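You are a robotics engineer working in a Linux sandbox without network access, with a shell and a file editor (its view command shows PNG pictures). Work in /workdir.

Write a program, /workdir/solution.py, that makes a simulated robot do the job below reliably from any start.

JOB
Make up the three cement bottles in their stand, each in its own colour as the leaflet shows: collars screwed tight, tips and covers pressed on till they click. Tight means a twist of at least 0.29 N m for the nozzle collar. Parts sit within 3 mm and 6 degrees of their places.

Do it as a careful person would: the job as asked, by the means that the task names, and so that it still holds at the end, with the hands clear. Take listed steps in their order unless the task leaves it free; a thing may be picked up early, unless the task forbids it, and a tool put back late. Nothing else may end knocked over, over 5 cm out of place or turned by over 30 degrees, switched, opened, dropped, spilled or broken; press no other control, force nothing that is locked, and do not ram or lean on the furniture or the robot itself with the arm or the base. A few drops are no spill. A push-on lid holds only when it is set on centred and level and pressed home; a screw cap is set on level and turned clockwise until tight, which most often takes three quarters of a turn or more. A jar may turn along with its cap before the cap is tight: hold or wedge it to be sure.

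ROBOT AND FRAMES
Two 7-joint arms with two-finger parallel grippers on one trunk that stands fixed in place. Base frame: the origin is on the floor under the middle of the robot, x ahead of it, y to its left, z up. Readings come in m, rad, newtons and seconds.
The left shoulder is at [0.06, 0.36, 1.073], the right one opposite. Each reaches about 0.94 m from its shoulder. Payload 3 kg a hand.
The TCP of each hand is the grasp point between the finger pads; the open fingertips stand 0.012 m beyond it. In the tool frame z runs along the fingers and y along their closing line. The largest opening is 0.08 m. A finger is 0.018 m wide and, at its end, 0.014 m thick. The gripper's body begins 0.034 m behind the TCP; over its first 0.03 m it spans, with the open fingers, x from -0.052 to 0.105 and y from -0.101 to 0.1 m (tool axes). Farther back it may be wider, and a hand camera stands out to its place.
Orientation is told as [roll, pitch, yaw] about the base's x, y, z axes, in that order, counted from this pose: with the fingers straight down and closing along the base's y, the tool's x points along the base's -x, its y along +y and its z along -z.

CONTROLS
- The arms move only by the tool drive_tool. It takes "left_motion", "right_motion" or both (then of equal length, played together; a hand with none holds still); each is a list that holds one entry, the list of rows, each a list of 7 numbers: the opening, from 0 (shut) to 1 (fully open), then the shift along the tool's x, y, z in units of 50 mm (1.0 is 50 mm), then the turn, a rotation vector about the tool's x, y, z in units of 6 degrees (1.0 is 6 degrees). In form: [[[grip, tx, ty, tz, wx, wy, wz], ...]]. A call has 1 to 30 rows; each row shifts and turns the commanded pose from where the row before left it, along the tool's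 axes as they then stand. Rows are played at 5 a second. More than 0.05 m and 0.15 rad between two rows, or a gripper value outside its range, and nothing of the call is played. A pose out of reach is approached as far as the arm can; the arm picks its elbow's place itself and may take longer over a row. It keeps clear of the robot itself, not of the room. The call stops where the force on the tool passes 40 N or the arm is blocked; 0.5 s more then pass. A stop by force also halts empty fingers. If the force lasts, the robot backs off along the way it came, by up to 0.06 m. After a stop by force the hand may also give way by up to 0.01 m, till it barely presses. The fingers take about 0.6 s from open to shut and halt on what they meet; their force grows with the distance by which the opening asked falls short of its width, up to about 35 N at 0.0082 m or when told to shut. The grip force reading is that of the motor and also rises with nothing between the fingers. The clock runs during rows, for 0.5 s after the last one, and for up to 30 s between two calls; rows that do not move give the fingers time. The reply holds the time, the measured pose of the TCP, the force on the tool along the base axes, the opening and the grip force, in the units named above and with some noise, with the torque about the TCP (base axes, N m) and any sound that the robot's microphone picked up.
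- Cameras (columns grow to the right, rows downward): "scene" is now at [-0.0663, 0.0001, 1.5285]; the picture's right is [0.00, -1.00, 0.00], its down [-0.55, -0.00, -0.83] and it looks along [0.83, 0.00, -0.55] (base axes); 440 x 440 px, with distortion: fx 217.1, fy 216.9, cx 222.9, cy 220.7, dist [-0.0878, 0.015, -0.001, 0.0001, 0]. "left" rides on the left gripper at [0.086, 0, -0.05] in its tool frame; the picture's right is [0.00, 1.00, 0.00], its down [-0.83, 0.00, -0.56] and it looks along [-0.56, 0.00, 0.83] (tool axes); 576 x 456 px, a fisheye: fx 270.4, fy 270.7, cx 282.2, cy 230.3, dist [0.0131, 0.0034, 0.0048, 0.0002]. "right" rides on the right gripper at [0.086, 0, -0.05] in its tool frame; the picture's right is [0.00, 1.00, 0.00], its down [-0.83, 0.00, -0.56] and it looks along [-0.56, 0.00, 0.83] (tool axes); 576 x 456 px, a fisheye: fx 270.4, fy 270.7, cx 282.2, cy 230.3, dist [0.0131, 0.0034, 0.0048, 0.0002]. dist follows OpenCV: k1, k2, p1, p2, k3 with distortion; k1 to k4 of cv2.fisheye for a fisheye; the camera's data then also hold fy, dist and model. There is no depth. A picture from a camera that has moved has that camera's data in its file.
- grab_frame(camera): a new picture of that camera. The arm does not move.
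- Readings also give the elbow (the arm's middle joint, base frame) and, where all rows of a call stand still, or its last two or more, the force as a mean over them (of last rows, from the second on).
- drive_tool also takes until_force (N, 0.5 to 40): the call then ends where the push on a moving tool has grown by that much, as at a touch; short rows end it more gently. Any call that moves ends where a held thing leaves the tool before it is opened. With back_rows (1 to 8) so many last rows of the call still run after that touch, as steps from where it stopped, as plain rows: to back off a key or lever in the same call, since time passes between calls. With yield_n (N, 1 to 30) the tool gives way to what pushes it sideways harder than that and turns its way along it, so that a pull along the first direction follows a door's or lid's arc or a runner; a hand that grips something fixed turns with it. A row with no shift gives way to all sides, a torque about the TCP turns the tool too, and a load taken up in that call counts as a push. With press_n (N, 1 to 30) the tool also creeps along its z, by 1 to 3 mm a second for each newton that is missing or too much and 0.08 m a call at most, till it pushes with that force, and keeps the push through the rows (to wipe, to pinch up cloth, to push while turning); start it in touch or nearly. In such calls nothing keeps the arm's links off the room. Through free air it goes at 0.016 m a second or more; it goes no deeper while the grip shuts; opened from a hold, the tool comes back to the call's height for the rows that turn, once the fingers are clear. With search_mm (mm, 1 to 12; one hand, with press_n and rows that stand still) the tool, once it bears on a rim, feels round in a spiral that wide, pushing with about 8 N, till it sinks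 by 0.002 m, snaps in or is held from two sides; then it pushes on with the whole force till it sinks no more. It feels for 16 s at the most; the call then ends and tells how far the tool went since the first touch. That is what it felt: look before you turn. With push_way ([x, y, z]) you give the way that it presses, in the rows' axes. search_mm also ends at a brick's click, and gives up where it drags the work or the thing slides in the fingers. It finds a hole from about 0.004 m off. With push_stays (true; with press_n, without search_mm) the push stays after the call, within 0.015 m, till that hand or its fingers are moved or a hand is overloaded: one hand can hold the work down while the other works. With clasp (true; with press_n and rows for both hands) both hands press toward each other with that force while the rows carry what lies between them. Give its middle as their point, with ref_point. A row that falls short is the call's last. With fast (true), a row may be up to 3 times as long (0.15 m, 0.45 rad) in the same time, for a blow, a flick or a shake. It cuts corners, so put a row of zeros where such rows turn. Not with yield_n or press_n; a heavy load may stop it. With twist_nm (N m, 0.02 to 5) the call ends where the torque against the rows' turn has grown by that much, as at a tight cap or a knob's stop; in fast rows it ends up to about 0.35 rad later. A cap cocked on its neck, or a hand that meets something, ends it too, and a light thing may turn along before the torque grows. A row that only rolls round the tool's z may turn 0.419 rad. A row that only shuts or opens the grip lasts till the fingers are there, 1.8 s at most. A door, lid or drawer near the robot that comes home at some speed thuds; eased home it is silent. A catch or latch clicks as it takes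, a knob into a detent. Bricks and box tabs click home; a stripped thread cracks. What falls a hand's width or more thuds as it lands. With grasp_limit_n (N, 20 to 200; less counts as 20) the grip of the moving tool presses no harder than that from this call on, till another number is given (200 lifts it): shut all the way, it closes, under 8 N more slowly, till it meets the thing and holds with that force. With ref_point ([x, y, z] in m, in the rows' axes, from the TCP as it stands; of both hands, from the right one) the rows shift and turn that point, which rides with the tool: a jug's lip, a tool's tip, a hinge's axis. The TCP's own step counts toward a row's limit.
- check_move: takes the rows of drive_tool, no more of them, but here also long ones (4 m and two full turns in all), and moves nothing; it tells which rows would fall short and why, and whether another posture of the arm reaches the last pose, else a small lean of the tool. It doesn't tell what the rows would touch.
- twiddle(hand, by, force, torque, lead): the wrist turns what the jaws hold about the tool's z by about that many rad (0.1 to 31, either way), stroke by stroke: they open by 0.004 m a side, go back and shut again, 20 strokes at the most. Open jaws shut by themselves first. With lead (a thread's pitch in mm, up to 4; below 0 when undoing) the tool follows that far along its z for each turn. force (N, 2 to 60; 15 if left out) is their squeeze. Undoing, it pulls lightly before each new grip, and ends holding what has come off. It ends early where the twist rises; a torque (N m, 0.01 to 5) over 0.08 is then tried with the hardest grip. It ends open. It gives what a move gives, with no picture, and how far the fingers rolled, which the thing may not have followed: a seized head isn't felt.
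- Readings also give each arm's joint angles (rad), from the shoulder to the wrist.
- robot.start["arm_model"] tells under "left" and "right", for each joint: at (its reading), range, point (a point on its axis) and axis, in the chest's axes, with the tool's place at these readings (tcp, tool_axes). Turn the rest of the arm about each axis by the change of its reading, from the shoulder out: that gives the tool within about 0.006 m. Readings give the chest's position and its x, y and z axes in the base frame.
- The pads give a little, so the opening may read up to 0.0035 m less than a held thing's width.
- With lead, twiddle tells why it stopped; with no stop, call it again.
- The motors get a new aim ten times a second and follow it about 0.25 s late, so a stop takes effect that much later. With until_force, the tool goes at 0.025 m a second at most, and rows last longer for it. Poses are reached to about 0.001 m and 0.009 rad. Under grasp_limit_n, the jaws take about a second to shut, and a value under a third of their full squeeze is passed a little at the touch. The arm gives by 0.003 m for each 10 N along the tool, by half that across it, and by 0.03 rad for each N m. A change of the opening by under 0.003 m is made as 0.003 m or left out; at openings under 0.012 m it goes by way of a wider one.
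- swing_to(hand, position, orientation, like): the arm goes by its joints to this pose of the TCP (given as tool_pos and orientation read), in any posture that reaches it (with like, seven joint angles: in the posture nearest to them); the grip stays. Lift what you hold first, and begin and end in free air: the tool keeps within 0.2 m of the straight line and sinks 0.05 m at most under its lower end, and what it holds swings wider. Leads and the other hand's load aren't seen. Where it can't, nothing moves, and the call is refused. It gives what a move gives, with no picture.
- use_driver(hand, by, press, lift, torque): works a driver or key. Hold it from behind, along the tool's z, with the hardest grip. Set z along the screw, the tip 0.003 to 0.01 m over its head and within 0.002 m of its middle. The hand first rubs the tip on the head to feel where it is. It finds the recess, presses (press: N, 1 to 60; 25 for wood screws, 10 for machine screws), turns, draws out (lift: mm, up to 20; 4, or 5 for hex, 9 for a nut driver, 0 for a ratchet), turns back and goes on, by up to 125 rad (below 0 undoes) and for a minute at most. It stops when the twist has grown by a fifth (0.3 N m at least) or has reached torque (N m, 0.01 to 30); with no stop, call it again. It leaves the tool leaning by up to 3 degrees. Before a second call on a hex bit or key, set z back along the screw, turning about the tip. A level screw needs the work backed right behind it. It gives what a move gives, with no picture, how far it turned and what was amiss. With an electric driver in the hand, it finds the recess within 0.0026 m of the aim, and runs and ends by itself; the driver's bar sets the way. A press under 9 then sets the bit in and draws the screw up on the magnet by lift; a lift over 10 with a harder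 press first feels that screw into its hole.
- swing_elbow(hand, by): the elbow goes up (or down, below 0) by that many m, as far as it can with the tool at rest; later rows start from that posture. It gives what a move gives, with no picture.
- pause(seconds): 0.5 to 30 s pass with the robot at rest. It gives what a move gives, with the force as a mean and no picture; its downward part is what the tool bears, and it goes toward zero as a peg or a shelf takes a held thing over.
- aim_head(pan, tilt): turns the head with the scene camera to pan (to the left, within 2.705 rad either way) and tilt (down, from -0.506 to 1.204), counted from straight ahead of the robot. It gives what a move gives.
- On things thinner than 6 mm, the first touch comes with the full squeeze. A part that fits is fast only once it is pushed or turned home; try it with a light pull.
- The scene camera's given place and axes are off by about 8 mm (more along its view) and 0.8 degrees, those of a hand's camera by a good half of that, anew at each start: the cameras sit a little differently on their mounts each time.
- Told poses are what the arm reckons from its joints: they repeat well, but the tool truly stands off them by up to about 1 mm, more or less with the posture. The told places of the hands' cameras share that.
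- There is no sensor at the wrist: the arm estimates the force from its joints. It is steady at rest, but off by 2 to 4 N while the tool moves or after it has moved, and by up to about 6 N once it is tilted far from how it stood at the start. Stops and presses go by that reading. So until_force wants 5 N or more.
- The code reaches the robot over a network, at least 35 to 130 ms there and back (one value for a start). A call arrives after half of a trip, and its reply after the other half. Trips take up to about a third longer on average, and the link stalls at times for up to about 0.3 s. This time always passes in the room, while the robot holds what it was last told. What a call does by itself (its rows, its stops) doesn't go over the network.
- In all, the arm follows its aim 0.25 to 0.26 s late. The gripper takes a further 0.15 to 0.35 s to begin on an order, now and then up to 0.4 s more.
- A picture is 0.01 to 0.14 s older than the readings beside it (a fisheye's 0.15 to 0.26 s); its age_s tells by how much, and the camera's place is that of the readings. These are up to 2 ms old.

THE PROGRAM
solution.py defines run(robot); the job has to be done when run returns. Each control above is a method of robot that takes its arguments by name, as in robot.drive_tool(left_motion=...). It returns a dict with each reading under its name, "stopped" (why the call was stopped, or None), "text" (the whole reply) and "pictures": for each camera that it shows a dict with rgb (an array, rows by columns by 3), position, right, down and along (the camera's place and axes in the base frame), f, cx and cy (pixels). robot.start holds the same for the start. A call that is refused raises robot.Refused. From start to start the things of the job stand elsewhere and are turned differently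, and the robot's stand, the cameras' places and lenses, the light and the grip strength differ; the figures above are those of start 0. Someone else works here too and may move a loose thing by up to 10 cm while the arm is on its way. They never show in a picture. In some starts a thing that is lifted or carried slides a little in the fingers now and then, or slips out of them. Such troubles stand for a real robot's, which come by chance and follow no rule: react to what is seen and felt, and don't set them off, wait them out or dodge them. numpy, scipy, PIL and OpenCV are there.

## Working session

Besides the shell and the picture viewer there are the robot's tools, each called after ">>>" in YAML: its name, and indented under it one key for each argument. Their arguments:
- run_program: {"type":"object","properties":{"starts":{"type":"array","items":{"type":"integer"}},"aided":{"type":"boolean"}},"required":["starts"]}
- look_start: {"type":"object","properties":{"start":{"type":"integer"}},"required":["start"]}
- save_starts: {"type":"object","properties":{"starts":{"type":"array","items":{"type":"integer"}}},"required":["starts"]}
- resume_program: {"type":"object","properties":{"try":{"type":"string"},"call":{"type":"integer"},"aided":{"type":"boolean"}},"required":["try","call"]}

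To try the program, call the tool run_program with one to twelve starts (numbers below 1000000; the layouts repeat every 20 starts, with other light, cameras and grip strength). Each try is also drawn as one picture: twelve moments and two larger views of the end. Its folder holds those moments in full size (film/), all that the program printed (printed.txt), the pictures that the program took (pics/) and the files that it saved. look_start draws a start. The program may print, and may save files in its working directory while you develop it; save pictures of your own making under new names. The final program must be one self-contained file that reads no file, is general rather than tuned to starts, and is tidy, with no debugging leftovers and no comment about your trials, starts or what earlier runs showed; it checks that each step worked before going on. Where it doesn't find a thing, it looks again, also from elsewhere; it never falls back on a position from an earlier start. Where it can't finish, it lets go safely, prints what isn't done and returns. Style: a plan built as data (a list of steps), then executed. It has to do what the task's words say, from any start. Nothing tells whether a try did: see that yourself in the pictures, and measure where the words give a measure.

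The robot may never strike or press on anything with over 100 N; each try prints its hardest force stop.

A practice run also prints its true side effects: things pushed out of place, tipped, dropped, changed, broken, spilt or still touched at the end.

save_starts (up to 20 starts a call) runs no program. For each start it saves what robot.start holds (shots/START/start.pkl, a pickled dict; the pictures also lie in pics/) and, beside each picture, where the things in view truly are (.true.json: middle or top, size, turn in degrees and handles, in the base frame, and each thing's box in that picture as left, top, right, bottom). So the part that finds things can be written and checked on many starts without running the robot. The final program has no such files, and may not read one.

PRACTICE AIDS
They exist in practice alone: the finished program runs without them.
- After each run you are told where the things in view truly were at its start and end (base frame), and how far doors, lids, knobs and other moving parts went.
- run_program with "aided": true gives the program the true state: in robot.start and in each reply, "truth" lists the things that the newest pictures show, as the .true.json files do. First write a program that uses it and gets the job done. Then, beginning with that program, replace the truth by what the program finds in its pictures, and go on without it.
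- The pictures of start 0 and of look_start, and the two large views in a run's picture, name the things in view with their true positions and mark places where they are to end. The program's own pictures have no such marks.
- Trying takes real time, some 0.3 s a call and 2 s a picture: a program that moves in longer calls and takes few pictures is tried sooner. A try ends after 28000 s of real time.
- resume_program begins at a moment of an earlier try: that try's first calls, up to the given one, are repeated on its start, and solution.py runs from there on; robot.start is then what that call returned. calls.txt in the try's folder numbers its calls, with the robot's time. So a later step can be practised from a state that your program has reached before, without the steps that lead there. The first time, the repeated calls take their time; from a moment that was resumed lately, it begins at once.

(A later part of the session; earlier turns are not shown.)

```bash
cd /workdir && awk '{n=substr($1,2)+0} n>=686 && n<=704' runs/044_start25/trace.txt | cut -c1-200; echo; awk '{n=substr($1,2)+0} n>=585 && n<=604' runs/044_start22/trace.txt | cut -c1-200; echo; n=$(grep -o "#[0-9]* drive_tool stopped in row 2 (right hand): the force on the tool passed" runs/044_start20/log.txt | grep -o "[0-9]*" | head -1); awk -v m=$n '{n=substr($1,2)+0} n>=m-8 && n<=m+1' runs/044_start20/trace.txt | cut -c1-200
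```

```text
#687 t 847.8  right rows 1 at [618, 63, 785] yaw -30 lean [-11, -20] w 31.6 q [0.83, 0.83, -0.15, 1.65, -0.48, 0.6, 1.65] elbow [0.26, -0.16, 1.23] F [-0.5  0.8 -0.4] 
#688 t 848.7  right rows 2 at [622, 62, 776] yaw -30 lean [-11, -20] w 31.6 q [0.82, 0.86, -0.15, 1.63, -0.48, 0.59, 1.65] elbow [0.27, -0.16, 1.22] F [ 0.2  0.3 -0.1] 
#689 t 849.5  right rows 1 at [622, 61, 775] yaw -30 lean [-12, -20] w 31.6 q [0.82, 0.86, -0.16, 1.63, -0.48, 0.59, 1.64] elbow [0.27, -0.15, 1.22] F [ 0.3  0.7 -0.7] 
#690 t 850.3  right rows 1 at [622, 61, 775] yaw -30 lean [-12, -20] w 31.6 q [0.82, 0.86, -0.16, 1.63, -0.48, 0.59, 1.65] elbow [0.27, -0.15, 1.22] F [-0.3  0.5 -0.4] 
#691 t 851.1  right rows 1 at [622, 62, 776] yaw -30 lean [-11, -20] w 31.6 q [0.83, 0.86, -0.16, 1.63, -0.49, 0.58, 1.65] elbow [0.27, -0.15, 1.22] F [ 0.4  0.8 -0.3] 
#692 t 851.9  right rows 1 at [622, 62, 775] yaw -30 lean [-11, -20] w 31.6 q [0.83, 0.86, -0.16, 1.63, -0.49, 0.58, 1.65] elbow [0.27, -0.15, 1.22] F [ 0.2  0.8 -0.3] 
#695 t 855.5  right rows 9 at [633, 54, 744] yaw -30 lean [-12, -20] w 31.6 q [0.81, 0.94, -0.16, 1.57, -0.48, 0.56, 1.64] elbow [0.28, -0.15, 1.2] F [-0.1  0.  -0.9] 
#696 t 856.3  right rows 1 at [633, 54, 743] yaw -30 lean [-12, -20] w 31.6 q [0.81, 0.94, -0.16, 1.57, -0.48, 0.56, 1.64] elbow [0.28, -0.15, 1.19] F [ 0.4  1.1 -0.3] 
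#697 t 857.1  right rows 1 at [633, 55, 743] yaw -30 lean [-12, -20] w 31.6 q [0.81, 0.94, -0.16, 1.57, -0.48, 0.56, 1.64] elbow [0.28, -0.15, 1.19] F [ 0.5  1.3 -0.8] 
#698 t 857.8  right rows 1 at [634, 54, 743] yaw -30 lean [-11, -20] w 31.6 q [0.8, 0.94, -0.16, 1.57, -0.48, 0.55, 1.64] elbow [0.28, -0.15, 1.19] F [ 0.1  0.4 -1.2] 
#699 t 858.6  right rows 1 at [633, 55, 744] yaw -30 lean [-12, -20] w 31.6 q [0.81, 0.94, -0.17, 1.57, -0.48, 0.56, 1.65] elbow [0.28, -0.15, 1.19] F [-0.2 -0.3 -0.7] 
#700 t 859.4  right rows 1 at [633, 54, 743] yaw -30 lean [-11, -20] w 31.6 q [0.81, 0.94, -0.17, 1.58, -0.48, 0.55, 1.65] elbow [0.28, -0.15, 1.19] F [-0.5  0.3 -0.4] 
#701 t 860.7  right rows 1 at [633, 54, 744] yaw -30 lean [-11, -20] w 11.0 q [0.81, 0.94, -0.16, 1.58, -0.48, 0.55, 1.65] elbow [0.28, -0.15, 1.2] F [ 0.9 -0.4 -0.3] stopped in row 1 (right hand): th
#702 t 862.3  right rows 5 at [633, 54, 779] yaw -30 lean [-11, -20] w 11.0 q [0.81, 0.86, -0.16, 1.62, -0.48, 0.58, 1.62] elbow [0.27, -0.16, 1.22] F [ 0.6  0.1 -0.3] 
#703 t 863.4  right rows 2 at [633, 54, 815] yaw -30 lean [-11, -20] w 11.0 q [0.81, 0.78, -0.16, 1.65, -0.46, 0.62, 1.6] elbow [0.26, -0.17, 1.24] F [ 1.2 -0.4 -1.9] 
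#704 t 864.8  right rows 4 at [637, 50, 815] yaw -5 lean [-14, -22] w 11.0 q [0.78, 0.79, -0.12, 1.63, -0.59, 0.67, 1.24] elbow [0.27, -0.17, 1.24] F [-0.2  1.  -1. ] 

#585 t 714.6  right rows 4 at [657, -34, 918] yaw 146 lean [-16, -35] w 11.2 q [0.62, 0.49, -0.06, 1.89, -1.03, 0.62, -1.16] elbow [0.24, -0.24, 1.31] F [-0.9 -1.4 -3.6] 
#586 t 716.1  right rows 4 at [662, -40, 917] yaw 132 lean [-25, -28] w 11.2 q [0.63, 0.55, -0.04, 1.77, -0.86, 0.85, -1.1] elbow [0.25, -0.22, 1.3] F [ 0.6 -1.3 -2.6] 
#587 t 717.3  right rows 3 at [666, -45, 916] yaw 121 lean [-32, -22] w 11.2 q [0.66, 0.62, -0.04, 1.64, -0.77, 1.04, -1.02] elbow [0.26, -0.21, 1.28] F [ 1.7 -2.8 -2.5] 
#588 t 719.0  right rows 6 at [664, -31, 813] yaw 121 lean [-32, -22] w 11.2 q [0.68, 0.82, -0.06, 1.57, -0.81, 0.96, -0.92] elbow [0.29, -0.18, 1.23] F [ 2.1 -1.6 -1. ] 
#589 t 720.2  right rows 2 at [662, -23, 754] yaw 121 lean [-31, -22] w 11.2 q [0.69, 0.95, -0.06, 1.49, -0.83, 0.92, -0.86] elbow [0.3, -0.17, 1.19] F [ 2.6 -1.3 -0.6] 
#590 t 721.5  right rows 1 at [662, -23, 754] yaw 121 lean [-31, -22] w 40.0 q [0.69, 0.95, -0.06, 1.49, -0.83, 0.92, -0.86] elbow [0.3, -0.17, 1.19] F [ 2.6 -1.3 -0.5] 
#591 t 722.6  right rows 2 at [664, -32, 813] yaw 121 lean [-31, -22] w 40.0 q [0.67, 0.82, -0.05, 1.57, -0.81, 0.95, -0.91] elbow [0.29, -0.19, 1.23] F [ 2.6 -2.4 -1.4] 
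#592 t 723.8  right rows 1 at [664, -31, 813] yaw 121 lean [-31, -22] w 80.0 q [0.67, 0.82, -0.05, 1.57, -0.81, 0.95, -0.91] elbow [0.29, -0.19, 1.23] F [ 2.6 -2.2 -1.6] 
#593 t 725.4  right rows 5 at [666, -43, 894] yaw 121 lean [-31, -22] w 80.0 q [0.65, 0.65, -0.04, 1.64, -0.79, 1.02, -1.0] elbow [0.27, -0.21, 1.27] F [ 3.  -0.4 -1.1] 
#594 t 726.8  right rows 4 at [638, -43, 896] yaw 101 lean [-22, -18] w 80.0 q [0.62, 0.55, -0.02, 1.79, -0.66, 0.87, -0.7] elbow [0.25, -0.22, 1.3] F [ 2.  -2.  -0.7] 
#595 t 728.1  right rows 4 at [611, -43, 896] yaw 81 lean [-14, -15] w 80.0 q [0.59, 0.46, -0.01, 1.93, -0.52, 0.73, -0.45] elbow [0.24, -0.24, 1.32] F [ 0.4 -3.5 -1.7] 
#596 t 729.5  right rows 4 at [584, -43, 896] yaw 61 lean [-5, -11] w 80.0 q [0.54, 0.38, 0.02, 2.06, -0.32, 0.6, -0.25] elbow [0.23, -0.26, 1.34] F [ 1.7 -0.7  1. ] 
#597 t 730.8  right rows 4 at [555, -43, 897] yaw 41 lean [4, -7] w 80.0 q [0.48, 0.32, 0.09, 2.18, -0.06, 0.51, -0.11] elbow [0.21, -0.27, 1.35] F [ 0.2 -0.4 -1. ] 
#598 t 732.0  right rows 3 at [536, -43, 898] yaw 26 lean [10, -4] w 80.0 q [0.43, 0.28, 0.15, 2.25, 0.17, 0.47, -0.04] elbow [0.2, -0.28, 1.35] F [ 1.3 -1.3 -2.2] 
#601 t 734.4 [0.73, 0.27, -0.15, 2.25, 0.33, 0.49, -0.15] right rows 0 at [536, -42, 898] yaw 27 lean [10, -4] w 80.0 q [0.71, 0.28, -0.13, 2.24, 0.32, 0.49, -0.15] elbow [0.19, -0.26, 1.35] F [ 0.6 -
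#603 t 736.3  right rows 6 at [515, -25, 935] yaw 27 lean [10, -4] w 80.0 q [0.76, 0.18, -0.13, 2.27, 0.25, 0.55, -0.04] elbow [0.17, -0.27, 1.37] F [ 1.4 -1.4 -2.1] 
#604 t 738.0  right rows 2 at [500, 22, 942] yaw 27 lean [10, -4] w 80.0 q [0.81, 0.21, -0.1, 2.21, 0.22, 0.57, 0.07] elbow [0.17, -0.26, 1.36] F [ 0.1 -1.3 -0.2] 

#1077 t 1311.4  right rows 6 at [634, 55, 773] yaw -30 lean [-12, -20] w 11.0 q [0.8, 0.87, -0.15, 1.6, -0.48, 0.6, 1.62] elbow [0.27, -0.16, 1.21] F [-0.6 -4.1 -2. ] 
#1078 t 1312.7  right rows 3 at [634, 55, 815] yaw -30 lean [-12, -20] w 11.0 q [0.8, 0.79, -0.15, 1.64, -0.47, 0.65, 1.6] elbow [0.26, -0.17, 1.24] F [-0.7 -1.2 -1.5] 
#1079 t 1314.0  right rows 4 at [640, 44, 815] yaw -8 lean [-18, -17] w 11.0 q [0.75, 0.82, -0.08, 1.54, -0.51, 0.82, 1.2] elbow [0.27, -0.17, 1.23] F [-1.8 -1.4 -0.5] 
#1080 t 1315.4  right rows 4 at [645, 32, 814] yaw 15 lean [-24, -14] w 11.0 q [0.71, 0.87, -0.03, 1.43, -0.55, 1.01, 0.78] elbow [0.29, -0.17, 1.21] F [-2.3  0.3 -0.4] 
#1081 t 1316.7  right rows 4 at [651, 20, 815] yaw 37 lean [-30, -11] w 11.0 q [0.68, 0.94, 0.02, 1.31, -0.59, 1.18, 0.35] elbow [0.3, -0.17, 1.19] F [-1.4 -1.9 -1. ] 
#1082 t 1318.1  right rows 4 at [657, 10, 814] yaw 60 lean [-36, -7] w 11.0 q [0.66, 1.02, 0.06, 1.16, -0.62, 1.36, -0.08] elbow [0.3, -0.16, 1.17] F [-1.1  0.  -0.2] 
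#1083 t 1319.4  right rows 4 at [662, -2, 814] yaw 82 lean [-43, -4] w 11.0 q [0.66, 1.13, 0.08, 0.97, -0.66, 1.55, -0.54] elbow [0.31, -0.16, 1.13] F [-0.6  1.1  2. ] 
#1084 t 1320.4  right rows 2 at [665, -7, 815] yaw 93 lean [-46, -3] w 11.0 q [0.66, 1.2, 0.08, 0.86, -0.69, 1.64, -0.77] elbow [0.31, -0.16, 1.11] F [-1.3  0.7  1.3] 
#1085 t 1321.5  right rows 2 at [684, 6, 797] yaw 88 lean [-40, -9] w 11.0 q [0.66, 1.19, 0.07, 0.92, -0.7, 1.46, -0.61] elbow [0.31, -0.16, 1.11] F [-0.8 -1.7  5. ] stopped in row 2 (right hand): the
#1086 t 1323.0  right rows 5 at [682, 6, 829] yaw 89 lean [-41, -9] w 11.0 q [0.66, 1.13, 0.07, 0.94, -0.69, 1.5, -0.64] elbow [0.31, -0.16, 1.13] F [-1.6 -1.9 -1.7] 
```

```bash
cd /workdir; ls; wc -l src/*; cat build.sh; cat src/a_head.py src/c_arm.py
```

```text
build.sh
dev
pics
runs
shots
solution.py
src
start0
   48 src/a_head.py
  298 src/b_vision.py
  246 src/c_arm.py
  144 src/d_things.py
  642 src/e_job.py
 1378 total
#!/bin/bash
# build.sh final | build.sh dev ["stop words"] [run-folder "resume words"]
cd /workdir
cat src/a_head.py src/b_vision.py src/c_arm.py src/d_things.py src/e_job.py > solution.py
if [ "$1" = dev ]; then
  printf '\nSTOP_AT = "%s"\n' "$2" >> solution.py
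  python3 - "$3" "$4" >> solution.py <<'P'
import sys, pickle, base64, glob
if sys.argv[1]:
    st=[s for s in pickle.load(open(glob.glob(f'/workdir/runs/{sys.argv[1]}*')[0]+'/states.pkl','rb')) if s[0].startswith(sys.argv[2])][0]
    print('RESUME =', repr(base64.b64encode(pickle.dumps(st)).decode())); print('resume at call', st[1], st[0], file=sys.stderr)
else: print('RESUME = None')
P
  python3 -c "import os;print('EXTRA =',repr(open(os.environ['EXTRA']).read() if os.environ.get('EXTRA') else ''))" >> solution.py
  cat dev/addon.py >> solution.py
fi
python3 -c "import ast;ast.parse(open('solution.py').read())" && wc -l solution.py
"""Makes up three cement bottles: bottles into the stand, collars screwed tight, tips and covers clicked on."""
from collections import Counter, namedtuple
from itertools import product

import cv2
import numpy as np
from scipy.spatial.transform import Rotation

MM = 0.001
UP = np.array([0.0, 0.0, 1.0])
FINGERS_DOWN = np.diag([-1.0, 1.0, -1.0])


class Trouble(Exception):
    """A step did not go as it should; the text tells what was seen or felt."""


def turn(vector):
    return Rotation.from_rotvec(vector).as_matrix()


def turn_of(matrix):
    return Rotation.from_matrix(matrix).as_rotvec()


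def length(vectors):
    return np.linalg.norm(vectors, axis=-1)


def unit(vectors):
    return vectors / (length(vectors)[..., None] + 1e-12)


def bearing(vector):
    return np.arctan2(vector[1], vector[0])


def swing(start, end):
    """The rotation vector that takes one direction to another the shortest way."""
    normal = np.cross(start, end)
    return unit(normal) * np.arctan2(length(normal), start @ end)


def axes_along(axis):
    """Axes whose z is the given one and whose y is level."""
    return turn(UP * bearing(axis)) @ turn([0, length(swing(UP, axis)), 0])


# ---------------------------------------------------------------- hands

def tool_axes(yaw, tilt=0.0):
    """Fingers down, turned by yaw; a tilt above zero lowers the camera."""
    return turn(UP * yaw) @ turn([0, -tilt, 0]) @ FINGERS_DOWN


class Link:
    """The robot, and its latest readings."""

    def __init__(self, robot):
        self.robot, self.reply = robot, robot.start

    def call(self, control, **arguments):
        try:
            self.reply = getattr(self.robot, control)(**arguments)
        except self.robot.Refused as refusal:
            raise Trouble(f'{control} was refused: {refusal}') from None
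        return self.reply


class Hand:
    SHIFT_UNIT, TURN_UNIT, OPEN = 50 * MM, np.radians(6), 80 * MM
    PAD = np.array([0, 0, 4 * MM])
    TWIST_LIMIT, TUCKED = np.radians(142), -0.15
    UPPER_ARM, FOREARM = 0.326, 0.392
    BODY = (((-22, -101, -110), (22, 101, -34)), ((-52, -16, -80), (-20, 16, -45)), ((72, -15, -82), (112, 15, -43)),
            ((-50, -50, -260), (50, 50, -110)))
    FINGER = (((-9, 0, -6), (9, 14, 12)), ((-11, 8, -34), (11, 27, -6)))

    def __init__(self, link, side):
        self.link, self.side = link, side
        self.sign = 1 if side == 'left' else -1
        self.shoulder = np.array([0.06, 0.36 * self.sign, 1.073])
        self.lens = np.array([0.086, 0.0, -0.0504])
        self.lens_axes = turn([0, -np.arctan2(0.5617, 0.8273), 0]) @ turn(UP * np.pi / 2)
        self.opening = self.OPEN
        self.load = self.load_foot = self.load_axes = None
        self.aim, self.aim_axes = self.place, self.axes

    def reading(self, name):
        return np.array(self.link.reply[f'{self.side}_{name}'])

    @property
    def place(self):
        return self.reading('tool_pos')

    @property
    def axes(self):
        return Rotation.from_euler('xyz', self.reading('orientation')).as_matrix() @ FINGERS_DOWN

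    @property
    def is_level(self):
        return self.axes[2, 2] > -0.3

    @property
    def load_pose(self):
        return self.place + self.axes @ self.load_foot, self.axes @ self.load_axes

    def is_at(self, place, axes, shift, spin):
        return length((place - self.place) * [1, 1, 0.5]) < shift and length(turn_of(axes @ self.axes.T)) < spin

    def wrist(self, place, axes):
        """Where the end of the forearm lies from the shoulder in that pose."""
        flange = place - self.shoulder - 0.207 * axes[:, 2]
        return flange - 0.088 * unit(flange - (flange @ axes[:, 2]) * axes[:, 2])

    def spare_reach(self, place, axes):
        return self.UPPER_ARM + self.FOREARM - length(self.wrist(place, axes))

    def wrist_bend(self, place, axes):
        """How far the fingers point below the line of the forearm; near zero the wrist flips and the elbow drops."""
        wrist = self.wrist(place, axes)
        far = length(wrist)
        cosine = (far ** 2 + self.FOREARM ** 2 - self.UPPER_ARM ** 2) / (2 * far * self.FOREARM)
        slope = np.arccos(min(cosine, 1.0)) - np.arcsin(wrist[2] / far) + 0.21
        return -np.arcsin(axes[:, 2] @ (np.sin(slope) * unit(wrist * [1, 1, 0]) + np.cos(slope) * UP))

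    def strain(self, place, axes):
        """How awkward a pose is for the arm to take from where it is; endless if it cannot."""
        spare, twist, bend = self.spare_reach(place, axes), self.twist(place, axes), self.wrist_bend(place, axes)
        jut = self.sign * self.wrist(place, axes)[1] - max(0.0, self.sign * (place - self.shoulder)[1])
        if spare < 0 or abs(twist) > self.TWIST_LIMIT or bend < 0.15 or jut > 40 * MM:
            return np.inf
        return (0.1 * abs(twist - 0.8 * self.sign) + 0.03 * length(turn_of(axes @ self.axes.T))
                + max(0.0, 0.5 - spare / (40 * MM)) + max(0.0, 0.4 - bend))

    def within_reach(self, place, axes):
        while self.spare_reach(place, axes) < 3 * MM:
            place = place + 2 * MM * unit(self.shoulder - place)
        return place

    def middle_yaw(self, place):
        """The yaw at which the wrist's last joint is in the middle of its range."""
        return bearing(place - self.shoulder) - 0.8 * self.sign

    def posture(self, place, axes):
        """A pose as seven numbers that can be blended: place, lean and a yaw within the wrist's range."""
        lean = swing(-UP, axes[:, 2])
        twist = bearing(-turn(-lean) @ axes[:, 0]) - self.middle_yaw(place)
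        return np.r_[place, lean, self.middle_yaw(place) + (twist + np.pi) % (2 * np.pi) - np.pi]

    def twist(self, place, axes):
        return self.posture(place, axes)[6] - self.middle_yaw(place)

    def path(self, start, start_axes, end, end_axes, step):
        first, last = self.posture(start, start_axes), self.posture(end, end_axes)
        change = last - first
        count = int(max(length(change[:3]) / step, (length(change[3:6]) + abs(change[6])) / 0.13)) + 1
        return [(pose[:3], turn(pose[3:6]) @ tool_axes(pose[6])) for pose in np.linspace(first, last, count + 1)[1:]]

    def boxes(self, opening, loaded=True):
        """Lowest and highest corners of the boxes that the hand and its load fill, in the tool frame."""
        finger = np.array(self.FINGER) * MM + [0, opening / 2, 0]
        boxes = [np.array(self.BODY) * MM, finger, np.sort(finger * [1, -1, 1], axis=1)]
        if loaded and self.load:
            points = self.load_foot + self.load.shape.surface @ self.load_axes.T
            boxes.append([[points.min(0), points.max(0)]])
        return np.concatenate(boxes)

    def drive(self, rows, **how):
        """Play rows of shifts and turns; returns whether they all ran."""
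        rows = [[self.opening / self.OPEN, *map(float, row)] for row in rows]
        reply = self.link.call('drive_tool', **{f'{self.side}_motion': [rows]}, **how)
        stopped, shortfall = reply['stopped'], length(self.aim - self.place) * ('out of reach' in reply['text'])
        if stopped or shortfall or 'press_n' in how:
            self.aim, self.aim_axes = self.place, self.axes
        if self.load and (self.reading('width') < 2 * MM or 'left the tool' in (stopped or '')):
            part, self.load = self.load, None
            part.lose(self.place)
            raise Trouble(f'the {part} is not between the fingers')
        if stopped and 'until_force' not in how:
            raise Trouble(f'the {self.side} hand was stopped: {stopped}')
        if shortfall > 12 * MM:
            raise Trouble(f'the {self.side} hand fell {shortfall / MM:.0f} mm short of its aim')
        return not stopped

    def follow(self, poses, **how):
        for start in range(0, len(poses), 30):
            rows = []
            for place, axes in poses[start:start + 30]:
                shift = np.round((place - self.aim) @ self.aim_axes, 4)
                spin = np.round(turn_of(self.aim_axes.T @ axes) / self.TURN_UNIT, 2)
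                rows.append(np.r_[shift / self.SHIFT_UNIT, spin])
                self.aim = self.aim + self.aim_axes @ shift
                self.aim_axes = self.aim_axes @ turn(spin * self.TURN_UNIT)
            if not self.drive(rows, **how):
                return False
        return True

    def go(self, place, axes=None, step=35 * MM, **how):
        return self.follow(self.path(self.aim, self.aim_axes, place, self.aim_axes if axes is None else axes, step), **how)

    def cruise(self, place, axes):
        """A long way through free air; the elbow, which would drift sideways into the room, is kept tucked in."""
        poses = self.path(self.aim, self.aim_axes, place, axes, 35 * MM)
        for start in range(0, len(poses), 4):
            if abs(self.reading('joint angles')[2] - self.TUCKED) > 0.25:
                self.swing_to(self.place, self.axes, self.tucked_posture().tolist())
            self.follow(poses[start:start + 4])

    def tucked_posture(self):
        """The joint angles that leave the tool where it is and have the elbow a little inside the arm's upright plane."""
        model, angles = self.link.robot.start['arm_model'][self.side], self.reading('joint angles')
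        for _ in range(20):
            spin, shift, screws = np.eye(3), np.zeros(3), []
            for point, axis, change in zip(np.array(model['point']), np.array(model['axis']), angles - model['at']):
                screws.append(np.r_[np.cross(spin @ point + shift, spin @ axis), spin @ axis])
                shift, spin = shift + spin @ (point - turn(axis * change) @ point), spin @ turn(axis * change)
            idle_way = np.linalg.svd(np.transpose(screws))[2][-1]
            angles = angles + idle_way * np.clip((self.TUCKED - angles[2]) / idle_way[2], -0.15, 0.15)
        return angles

    def settle(self, place, axes):
        """Go to a pose in free air and take out what error is left."""
        self.go(place, axes, 8 * MM)
        for _ in range(4):
            miss, spin = place - self.place, turn_of(axes @ self.axes.T)
            if self.is_at(place, axes, 0.3 * MM, 0.01):
                break
            if self.is_at(place, axes, 8 * MM, 0.1):
                self.follow([(self.aim + 0.8 * miss, turn(0.8 * spin) @ self.aim_axes)])
            else:
                self.aim, self.aim_axes = self.place, self.axes
                self.go(place, axes, 8 * MM)
        self.aim, self.aim_axes = self.place, self.axes
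        if not self.is_at(place, axes, 2 * MM, 0.05):
            raise Trouble(f'the {self.side} hand fell short of its aim')

    def roll(self, angle, step=0.4, **how):
        """Turn about the fingers' axis; above zero is clockwise as seen from the wrist."""
        count = int(np.ceil(abs(angle) / step))
        spin = round(angle / count / self.TURN_UNIT, 2)
        self.aim_axes = self.aim_axes @ turn(UP * spin * count * self.TURN_UNIT)
        self.drive([[0, 0, 0, 0, 0, spin]] * count, **how)

    def swing_to(self, place, axes, like):
        angles = Rotation.from_matrix(axes @ FINGERS_DOWN).as_euler('xyz')
        stopped = self.link.call('swing_to', hand=self.side, position=place.tolist(), orientation=angles.tolist(),
                                 like=like)['stopped']
        self.aim, self.aim_axes = self.place, self.axes
        if stopped:
            raise Trouble(f'the {self.side} arm was stopped: {stopped}')

    def jaws(self, opening):
        if opening != self.opening:
            self.opening = opening
            self.drive([np.zeros(6)])

    def take(self, part):
        """Shut the fingers on a part; they centre it and, unless it lies end to end between them, square it up."""
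        foot, axes = (part.foot - self.place) @ self.axes, self.axes.T @ part.axes
        if abs(axes[1, 2]) < 0.8:
            axes = turn(swing(axes[:, 2], unit(axes[:, 2] * [1, 0, 1]))) @ axes
        foot[1] = -axes[1, 2] * part.shape.height / 2
        self.load, self.load_foot, self.load_axes = part, foot, axes
        part.lose(part.foot)
        self.jaws(0.0)

    def look(self):
        self.link.call('pause', seconds=0.5)
        picture = self.link.robot.grab_frame(camera=self.side)['pictures'][self.side]
        return View(picture, self.place + self.axes @ self.lens, self.axes @ self.lens_axes)

    def calibrate(self):
        """Find how the camera sits on its mount from where it shows the open finger pads."""
        self.jaws(self.OPEN)
        place, axes, matched = fit([self.look()], [PadShape(-1), PadShape(1)], 'black', self.place, self.axes,
                                   [4 * MM] * 3 + [0.005] * 3, reach=12 * MM)
        if matched < 0.8:
            raise Trouble(f'the {self.side} camera does not show the finger pads clearly')
        self.lens = (self.place + self.axes @ self.lens - place) @ axes
        self.lens_axes = axes.T @ self.axes @ self.lens_axes


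def gap(boxes, place, axes, points):
    """The distance from boxes that ride on the tool to the nearest of the points."""
    local = ((points - place) @ axes)[:, None]
    return length(np.maximum(0, np.maximum(boxes[:, 0] - local, local - boxes[:, 1]))).min()


def lowest(boxes, place, axes):
    """The height of the lowest corner of boxes that ride on the tool."""
    return place[2] + (boxes * axes[2]).min(1).sum(1).min()
```

```bash
cd /workdir; cat src/d_things.py
```

```text
# ---------------------------------------------------------------- things

# grip: height of the pads on the part; tilt: the hand's preferred lean; sway: how far it may swing in the fingers;
# mouth, seat: height of the part's foot on its base where it first meets it and where it comes to rest.
Kind = namedtuple('Kind', 'name shape grip tilt sway mouth seat')
BOTTLE_PROFILE = [(0, 18.5), (2.5, 21), (52, 21), (56.7, 19.9), (60.8, 17.4), (63.5, 12), (64.5, 9), (74, 9), (76, 8.3)]
COLLAR_PROFILE = [(0, 12.7), (0.4, 13), (11.5, 13), (13, 12.4), (15.5, 5.7), (23.7, 5.5), (23.8, 2.7), (29.5, 2.4)]
SEATED_BOTTLE = Lathe(BOTTLE_PROFILE, band=(30, 48), sunk=25)
BOTTLE = Kind('bottle', Lathe(BOTTLE_PROFILE, band=(30, 48)), 43 * MM, 0.0, 0.15, 22 * MM, 0.0)
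COLLAR = Kind('collar', Lathe(COLLAR_PROFILE), 10.5 * MM, 0.25, 0.001, 76 * MM, 74 * MM)
TIP = Kind('tip', Lathe([(0, 5.8), (11, 5.8), (11.1, 3.7), (32.8, 1.0)]), 11.5 * MM, 0.4, 0.001, 30 * MM, 24 * MM)
COVER = Kind('cover', Lathe([(0, 6.3), (24, 6.35), (26, 6.0), (28, 2.7)]), 12.5 * MM, 0.4, 0.001, 33 * MM, 11 * MM)
COLLAR_HOME = 66 * MM
LOOSE, ON_BASE, RUN_DOWN, TIGHT = range(4)


class Stand:
    """The stand: the middle of its top, its axes, and which pocket each colour's label marks."""

    def __init__(self, top, yaw):
        self.top, self.axes = top, turn(UP * yaw)
        self.pockets, self.empty = {}, {-1, 0, 1}

    @classmethod
    def find(cls, views):
        """The stand, if a grey patch in the views has its outline and its three labels."""
        shape = StandShape(())
        for spot in spots(views, 'grey'):
            yaws = np.radians(np.arange(-60, 61, 3))
            guesses = [(*lay_on(views, shape, 'grey', spot, turn(UP * yaw)), yaw) for yaw in yaws]
            share, top, yaw = max(guesses, key=lambda guess: guess[0])
            stand = cls(top, yaw)
            if share > 0.5 and stand.measure(views, 0.7) and stand.read_labels(views):
                return stand
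        return None

    def read_labels(self, views):
        label = np.mgrid[-34:-34:1j, -32:32:33j, -24:-4:9j].reshape(3, -1).T * MM
        for colour in COLOURS:
            shares = [painted(views, colour, self.top + (label + [0, index * StandShape.PITCH, 0]) @ self.axes.T)
                      for index in (-1, 0, 1)]
            if max(shares) > 0.02:
                self.pockets[colour] = int(np.argmax(shares)) - 1
        return len(set(self.pockets.values())) == 3

    def measure(self, views, needed=0.45):
        """Correct the pose by the views; returns whether they show the stand there."""
        top, axes, matched = fit(views, [StandShape(self.empty)], None, self.top, self.axes,
                                 [5 * MM] * 3 + [1e-5, 1e-5, 0.05])
        if matched > needed:
            self.top, self.axes = top, axes
        return matched > needed

    def depth_of(self, points):
        """How deep each point lies inside the stand, pockets not counted; below zero outside it."""
        local = (points - self.top) @ self.axes
        return np.minimum((StandShape.HALF - np.abs(local[..., :2])).min(-1), -local[..., 2])

    def surface(self):
        grid = np.mgrid[-1:1:9j, -1:1:27j].reshape(2, -1).T * StandShape.HALF
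        return self.top + np.vstack([np.c_[grid, np.full(len(grid), z)] for z in (0, -14 * MM)]) @ self.axes.T


class Pocket:
    def __init__(self, stand, colour):
        self.stand, self.colour, self.index = stand, colour, stand.pockets[colour]

    def __str__(self):
        return f'{self.colour} pocket'

    def at(self, height):
        return self.stand.top + self.stand.axes @ [0, self.index * StandShape.PITCH, height - StandShape.DEPTH]

    def measure(self, views):
        return self.stand.measure(views)


class Part:
    """A bottle, collar, tip or cover, the base that it goes on, and its pose where that is known."""
    POSES = [np.eye(3)] + [axes_along(np.array([np.cos(a), np.sin(a), 0])) for a in np.arange(18) * np.pi / 9]

    def __init__(self, kind, colour, base):
        self.kind, self.colour, self.base = kind, colour, base
        self.foot, self.axes, self.lost_near = None, np.eye(3), None
        self.state, self.tried = LOOSE, []

    def __str__(self):
        return f'{self.colour} {self.kind.name}'

    @property
    def shape(self):
        return SEATED_BOTTLE if self.kind is BOTTLE and self.state != LOOSE else self.kind.shape

    @property
    def lean(self):
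        return length(swing(UP, self.axes[:, 2]))

    @property
    def stands(self):
        return self.lean < 0.15

    @property
    def middle(self):
        return self.at(self.shape.height / 2)

    def at(self, height):
        return self.foot + self.axes[:, 2] * height

    def surface(self):
        return self.foot + self.shape.surface @ self.axes.T

    def lose(self, near):
        self.foot, self.lost_near, self.state = None, near, LOOSE

    def shown(self, views, foot, axes):
        return np.mean([view.match(self.shape, self.colour, foot, axes).shown for view in views])

    def measure(self, views, reach=10 * MM, needed=0.35):
        """Correct the pose by the views; returns whether they show the part there."""
        foot, axes, matched = fit(views, [self.shape], self.colour, self.foot, self.axes, [5 * MM] * 3 + [0.1] * 3,
                                  reach=reach)
        seen = matched > needed and self.shown(views, foot, axes) > 0.55
        if seen:
            self.foot, self.axes = foot, axes
        return seen

    def examine(self, views):
        """Like measure, for a part that has fallen over: either end may be its top, and either may lie higher."""
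        fits = []
        for sense, slope in product((1, -1), (0.0, 0.3, -0.3)):
            axes = axes_along(unit(sense * unit(self.axes[:, 2] * [1, 1, 0]) + slope * UP))
            foot = self.middle - axes[:, 2] * self.shape.height / 2
            foot, axes, matched = fit(views, [self.shape], self.colour, foot, axes, [5 * MM] * 3 + [0.2] * 3)
            overlap = np.mean([view.match(self.shape, self.colour, foot, axes).overlap for view in views])
            fits.append((matched + overlap, foot, axes))
        score, foot, axes = max(fits, key=lambda found: found[0])
        if score > 1.0:
            middle = foot + axes[:, 2] * self.shape.height / 2
            self.axes = axes_along(unit(axes[:, 2] * [1, 1, abs(axes[2, 2]) > 0.2]))
            self.foot = middle - self.axes[:, 2] * self.shape.height / 2
        return score > 1.0
```

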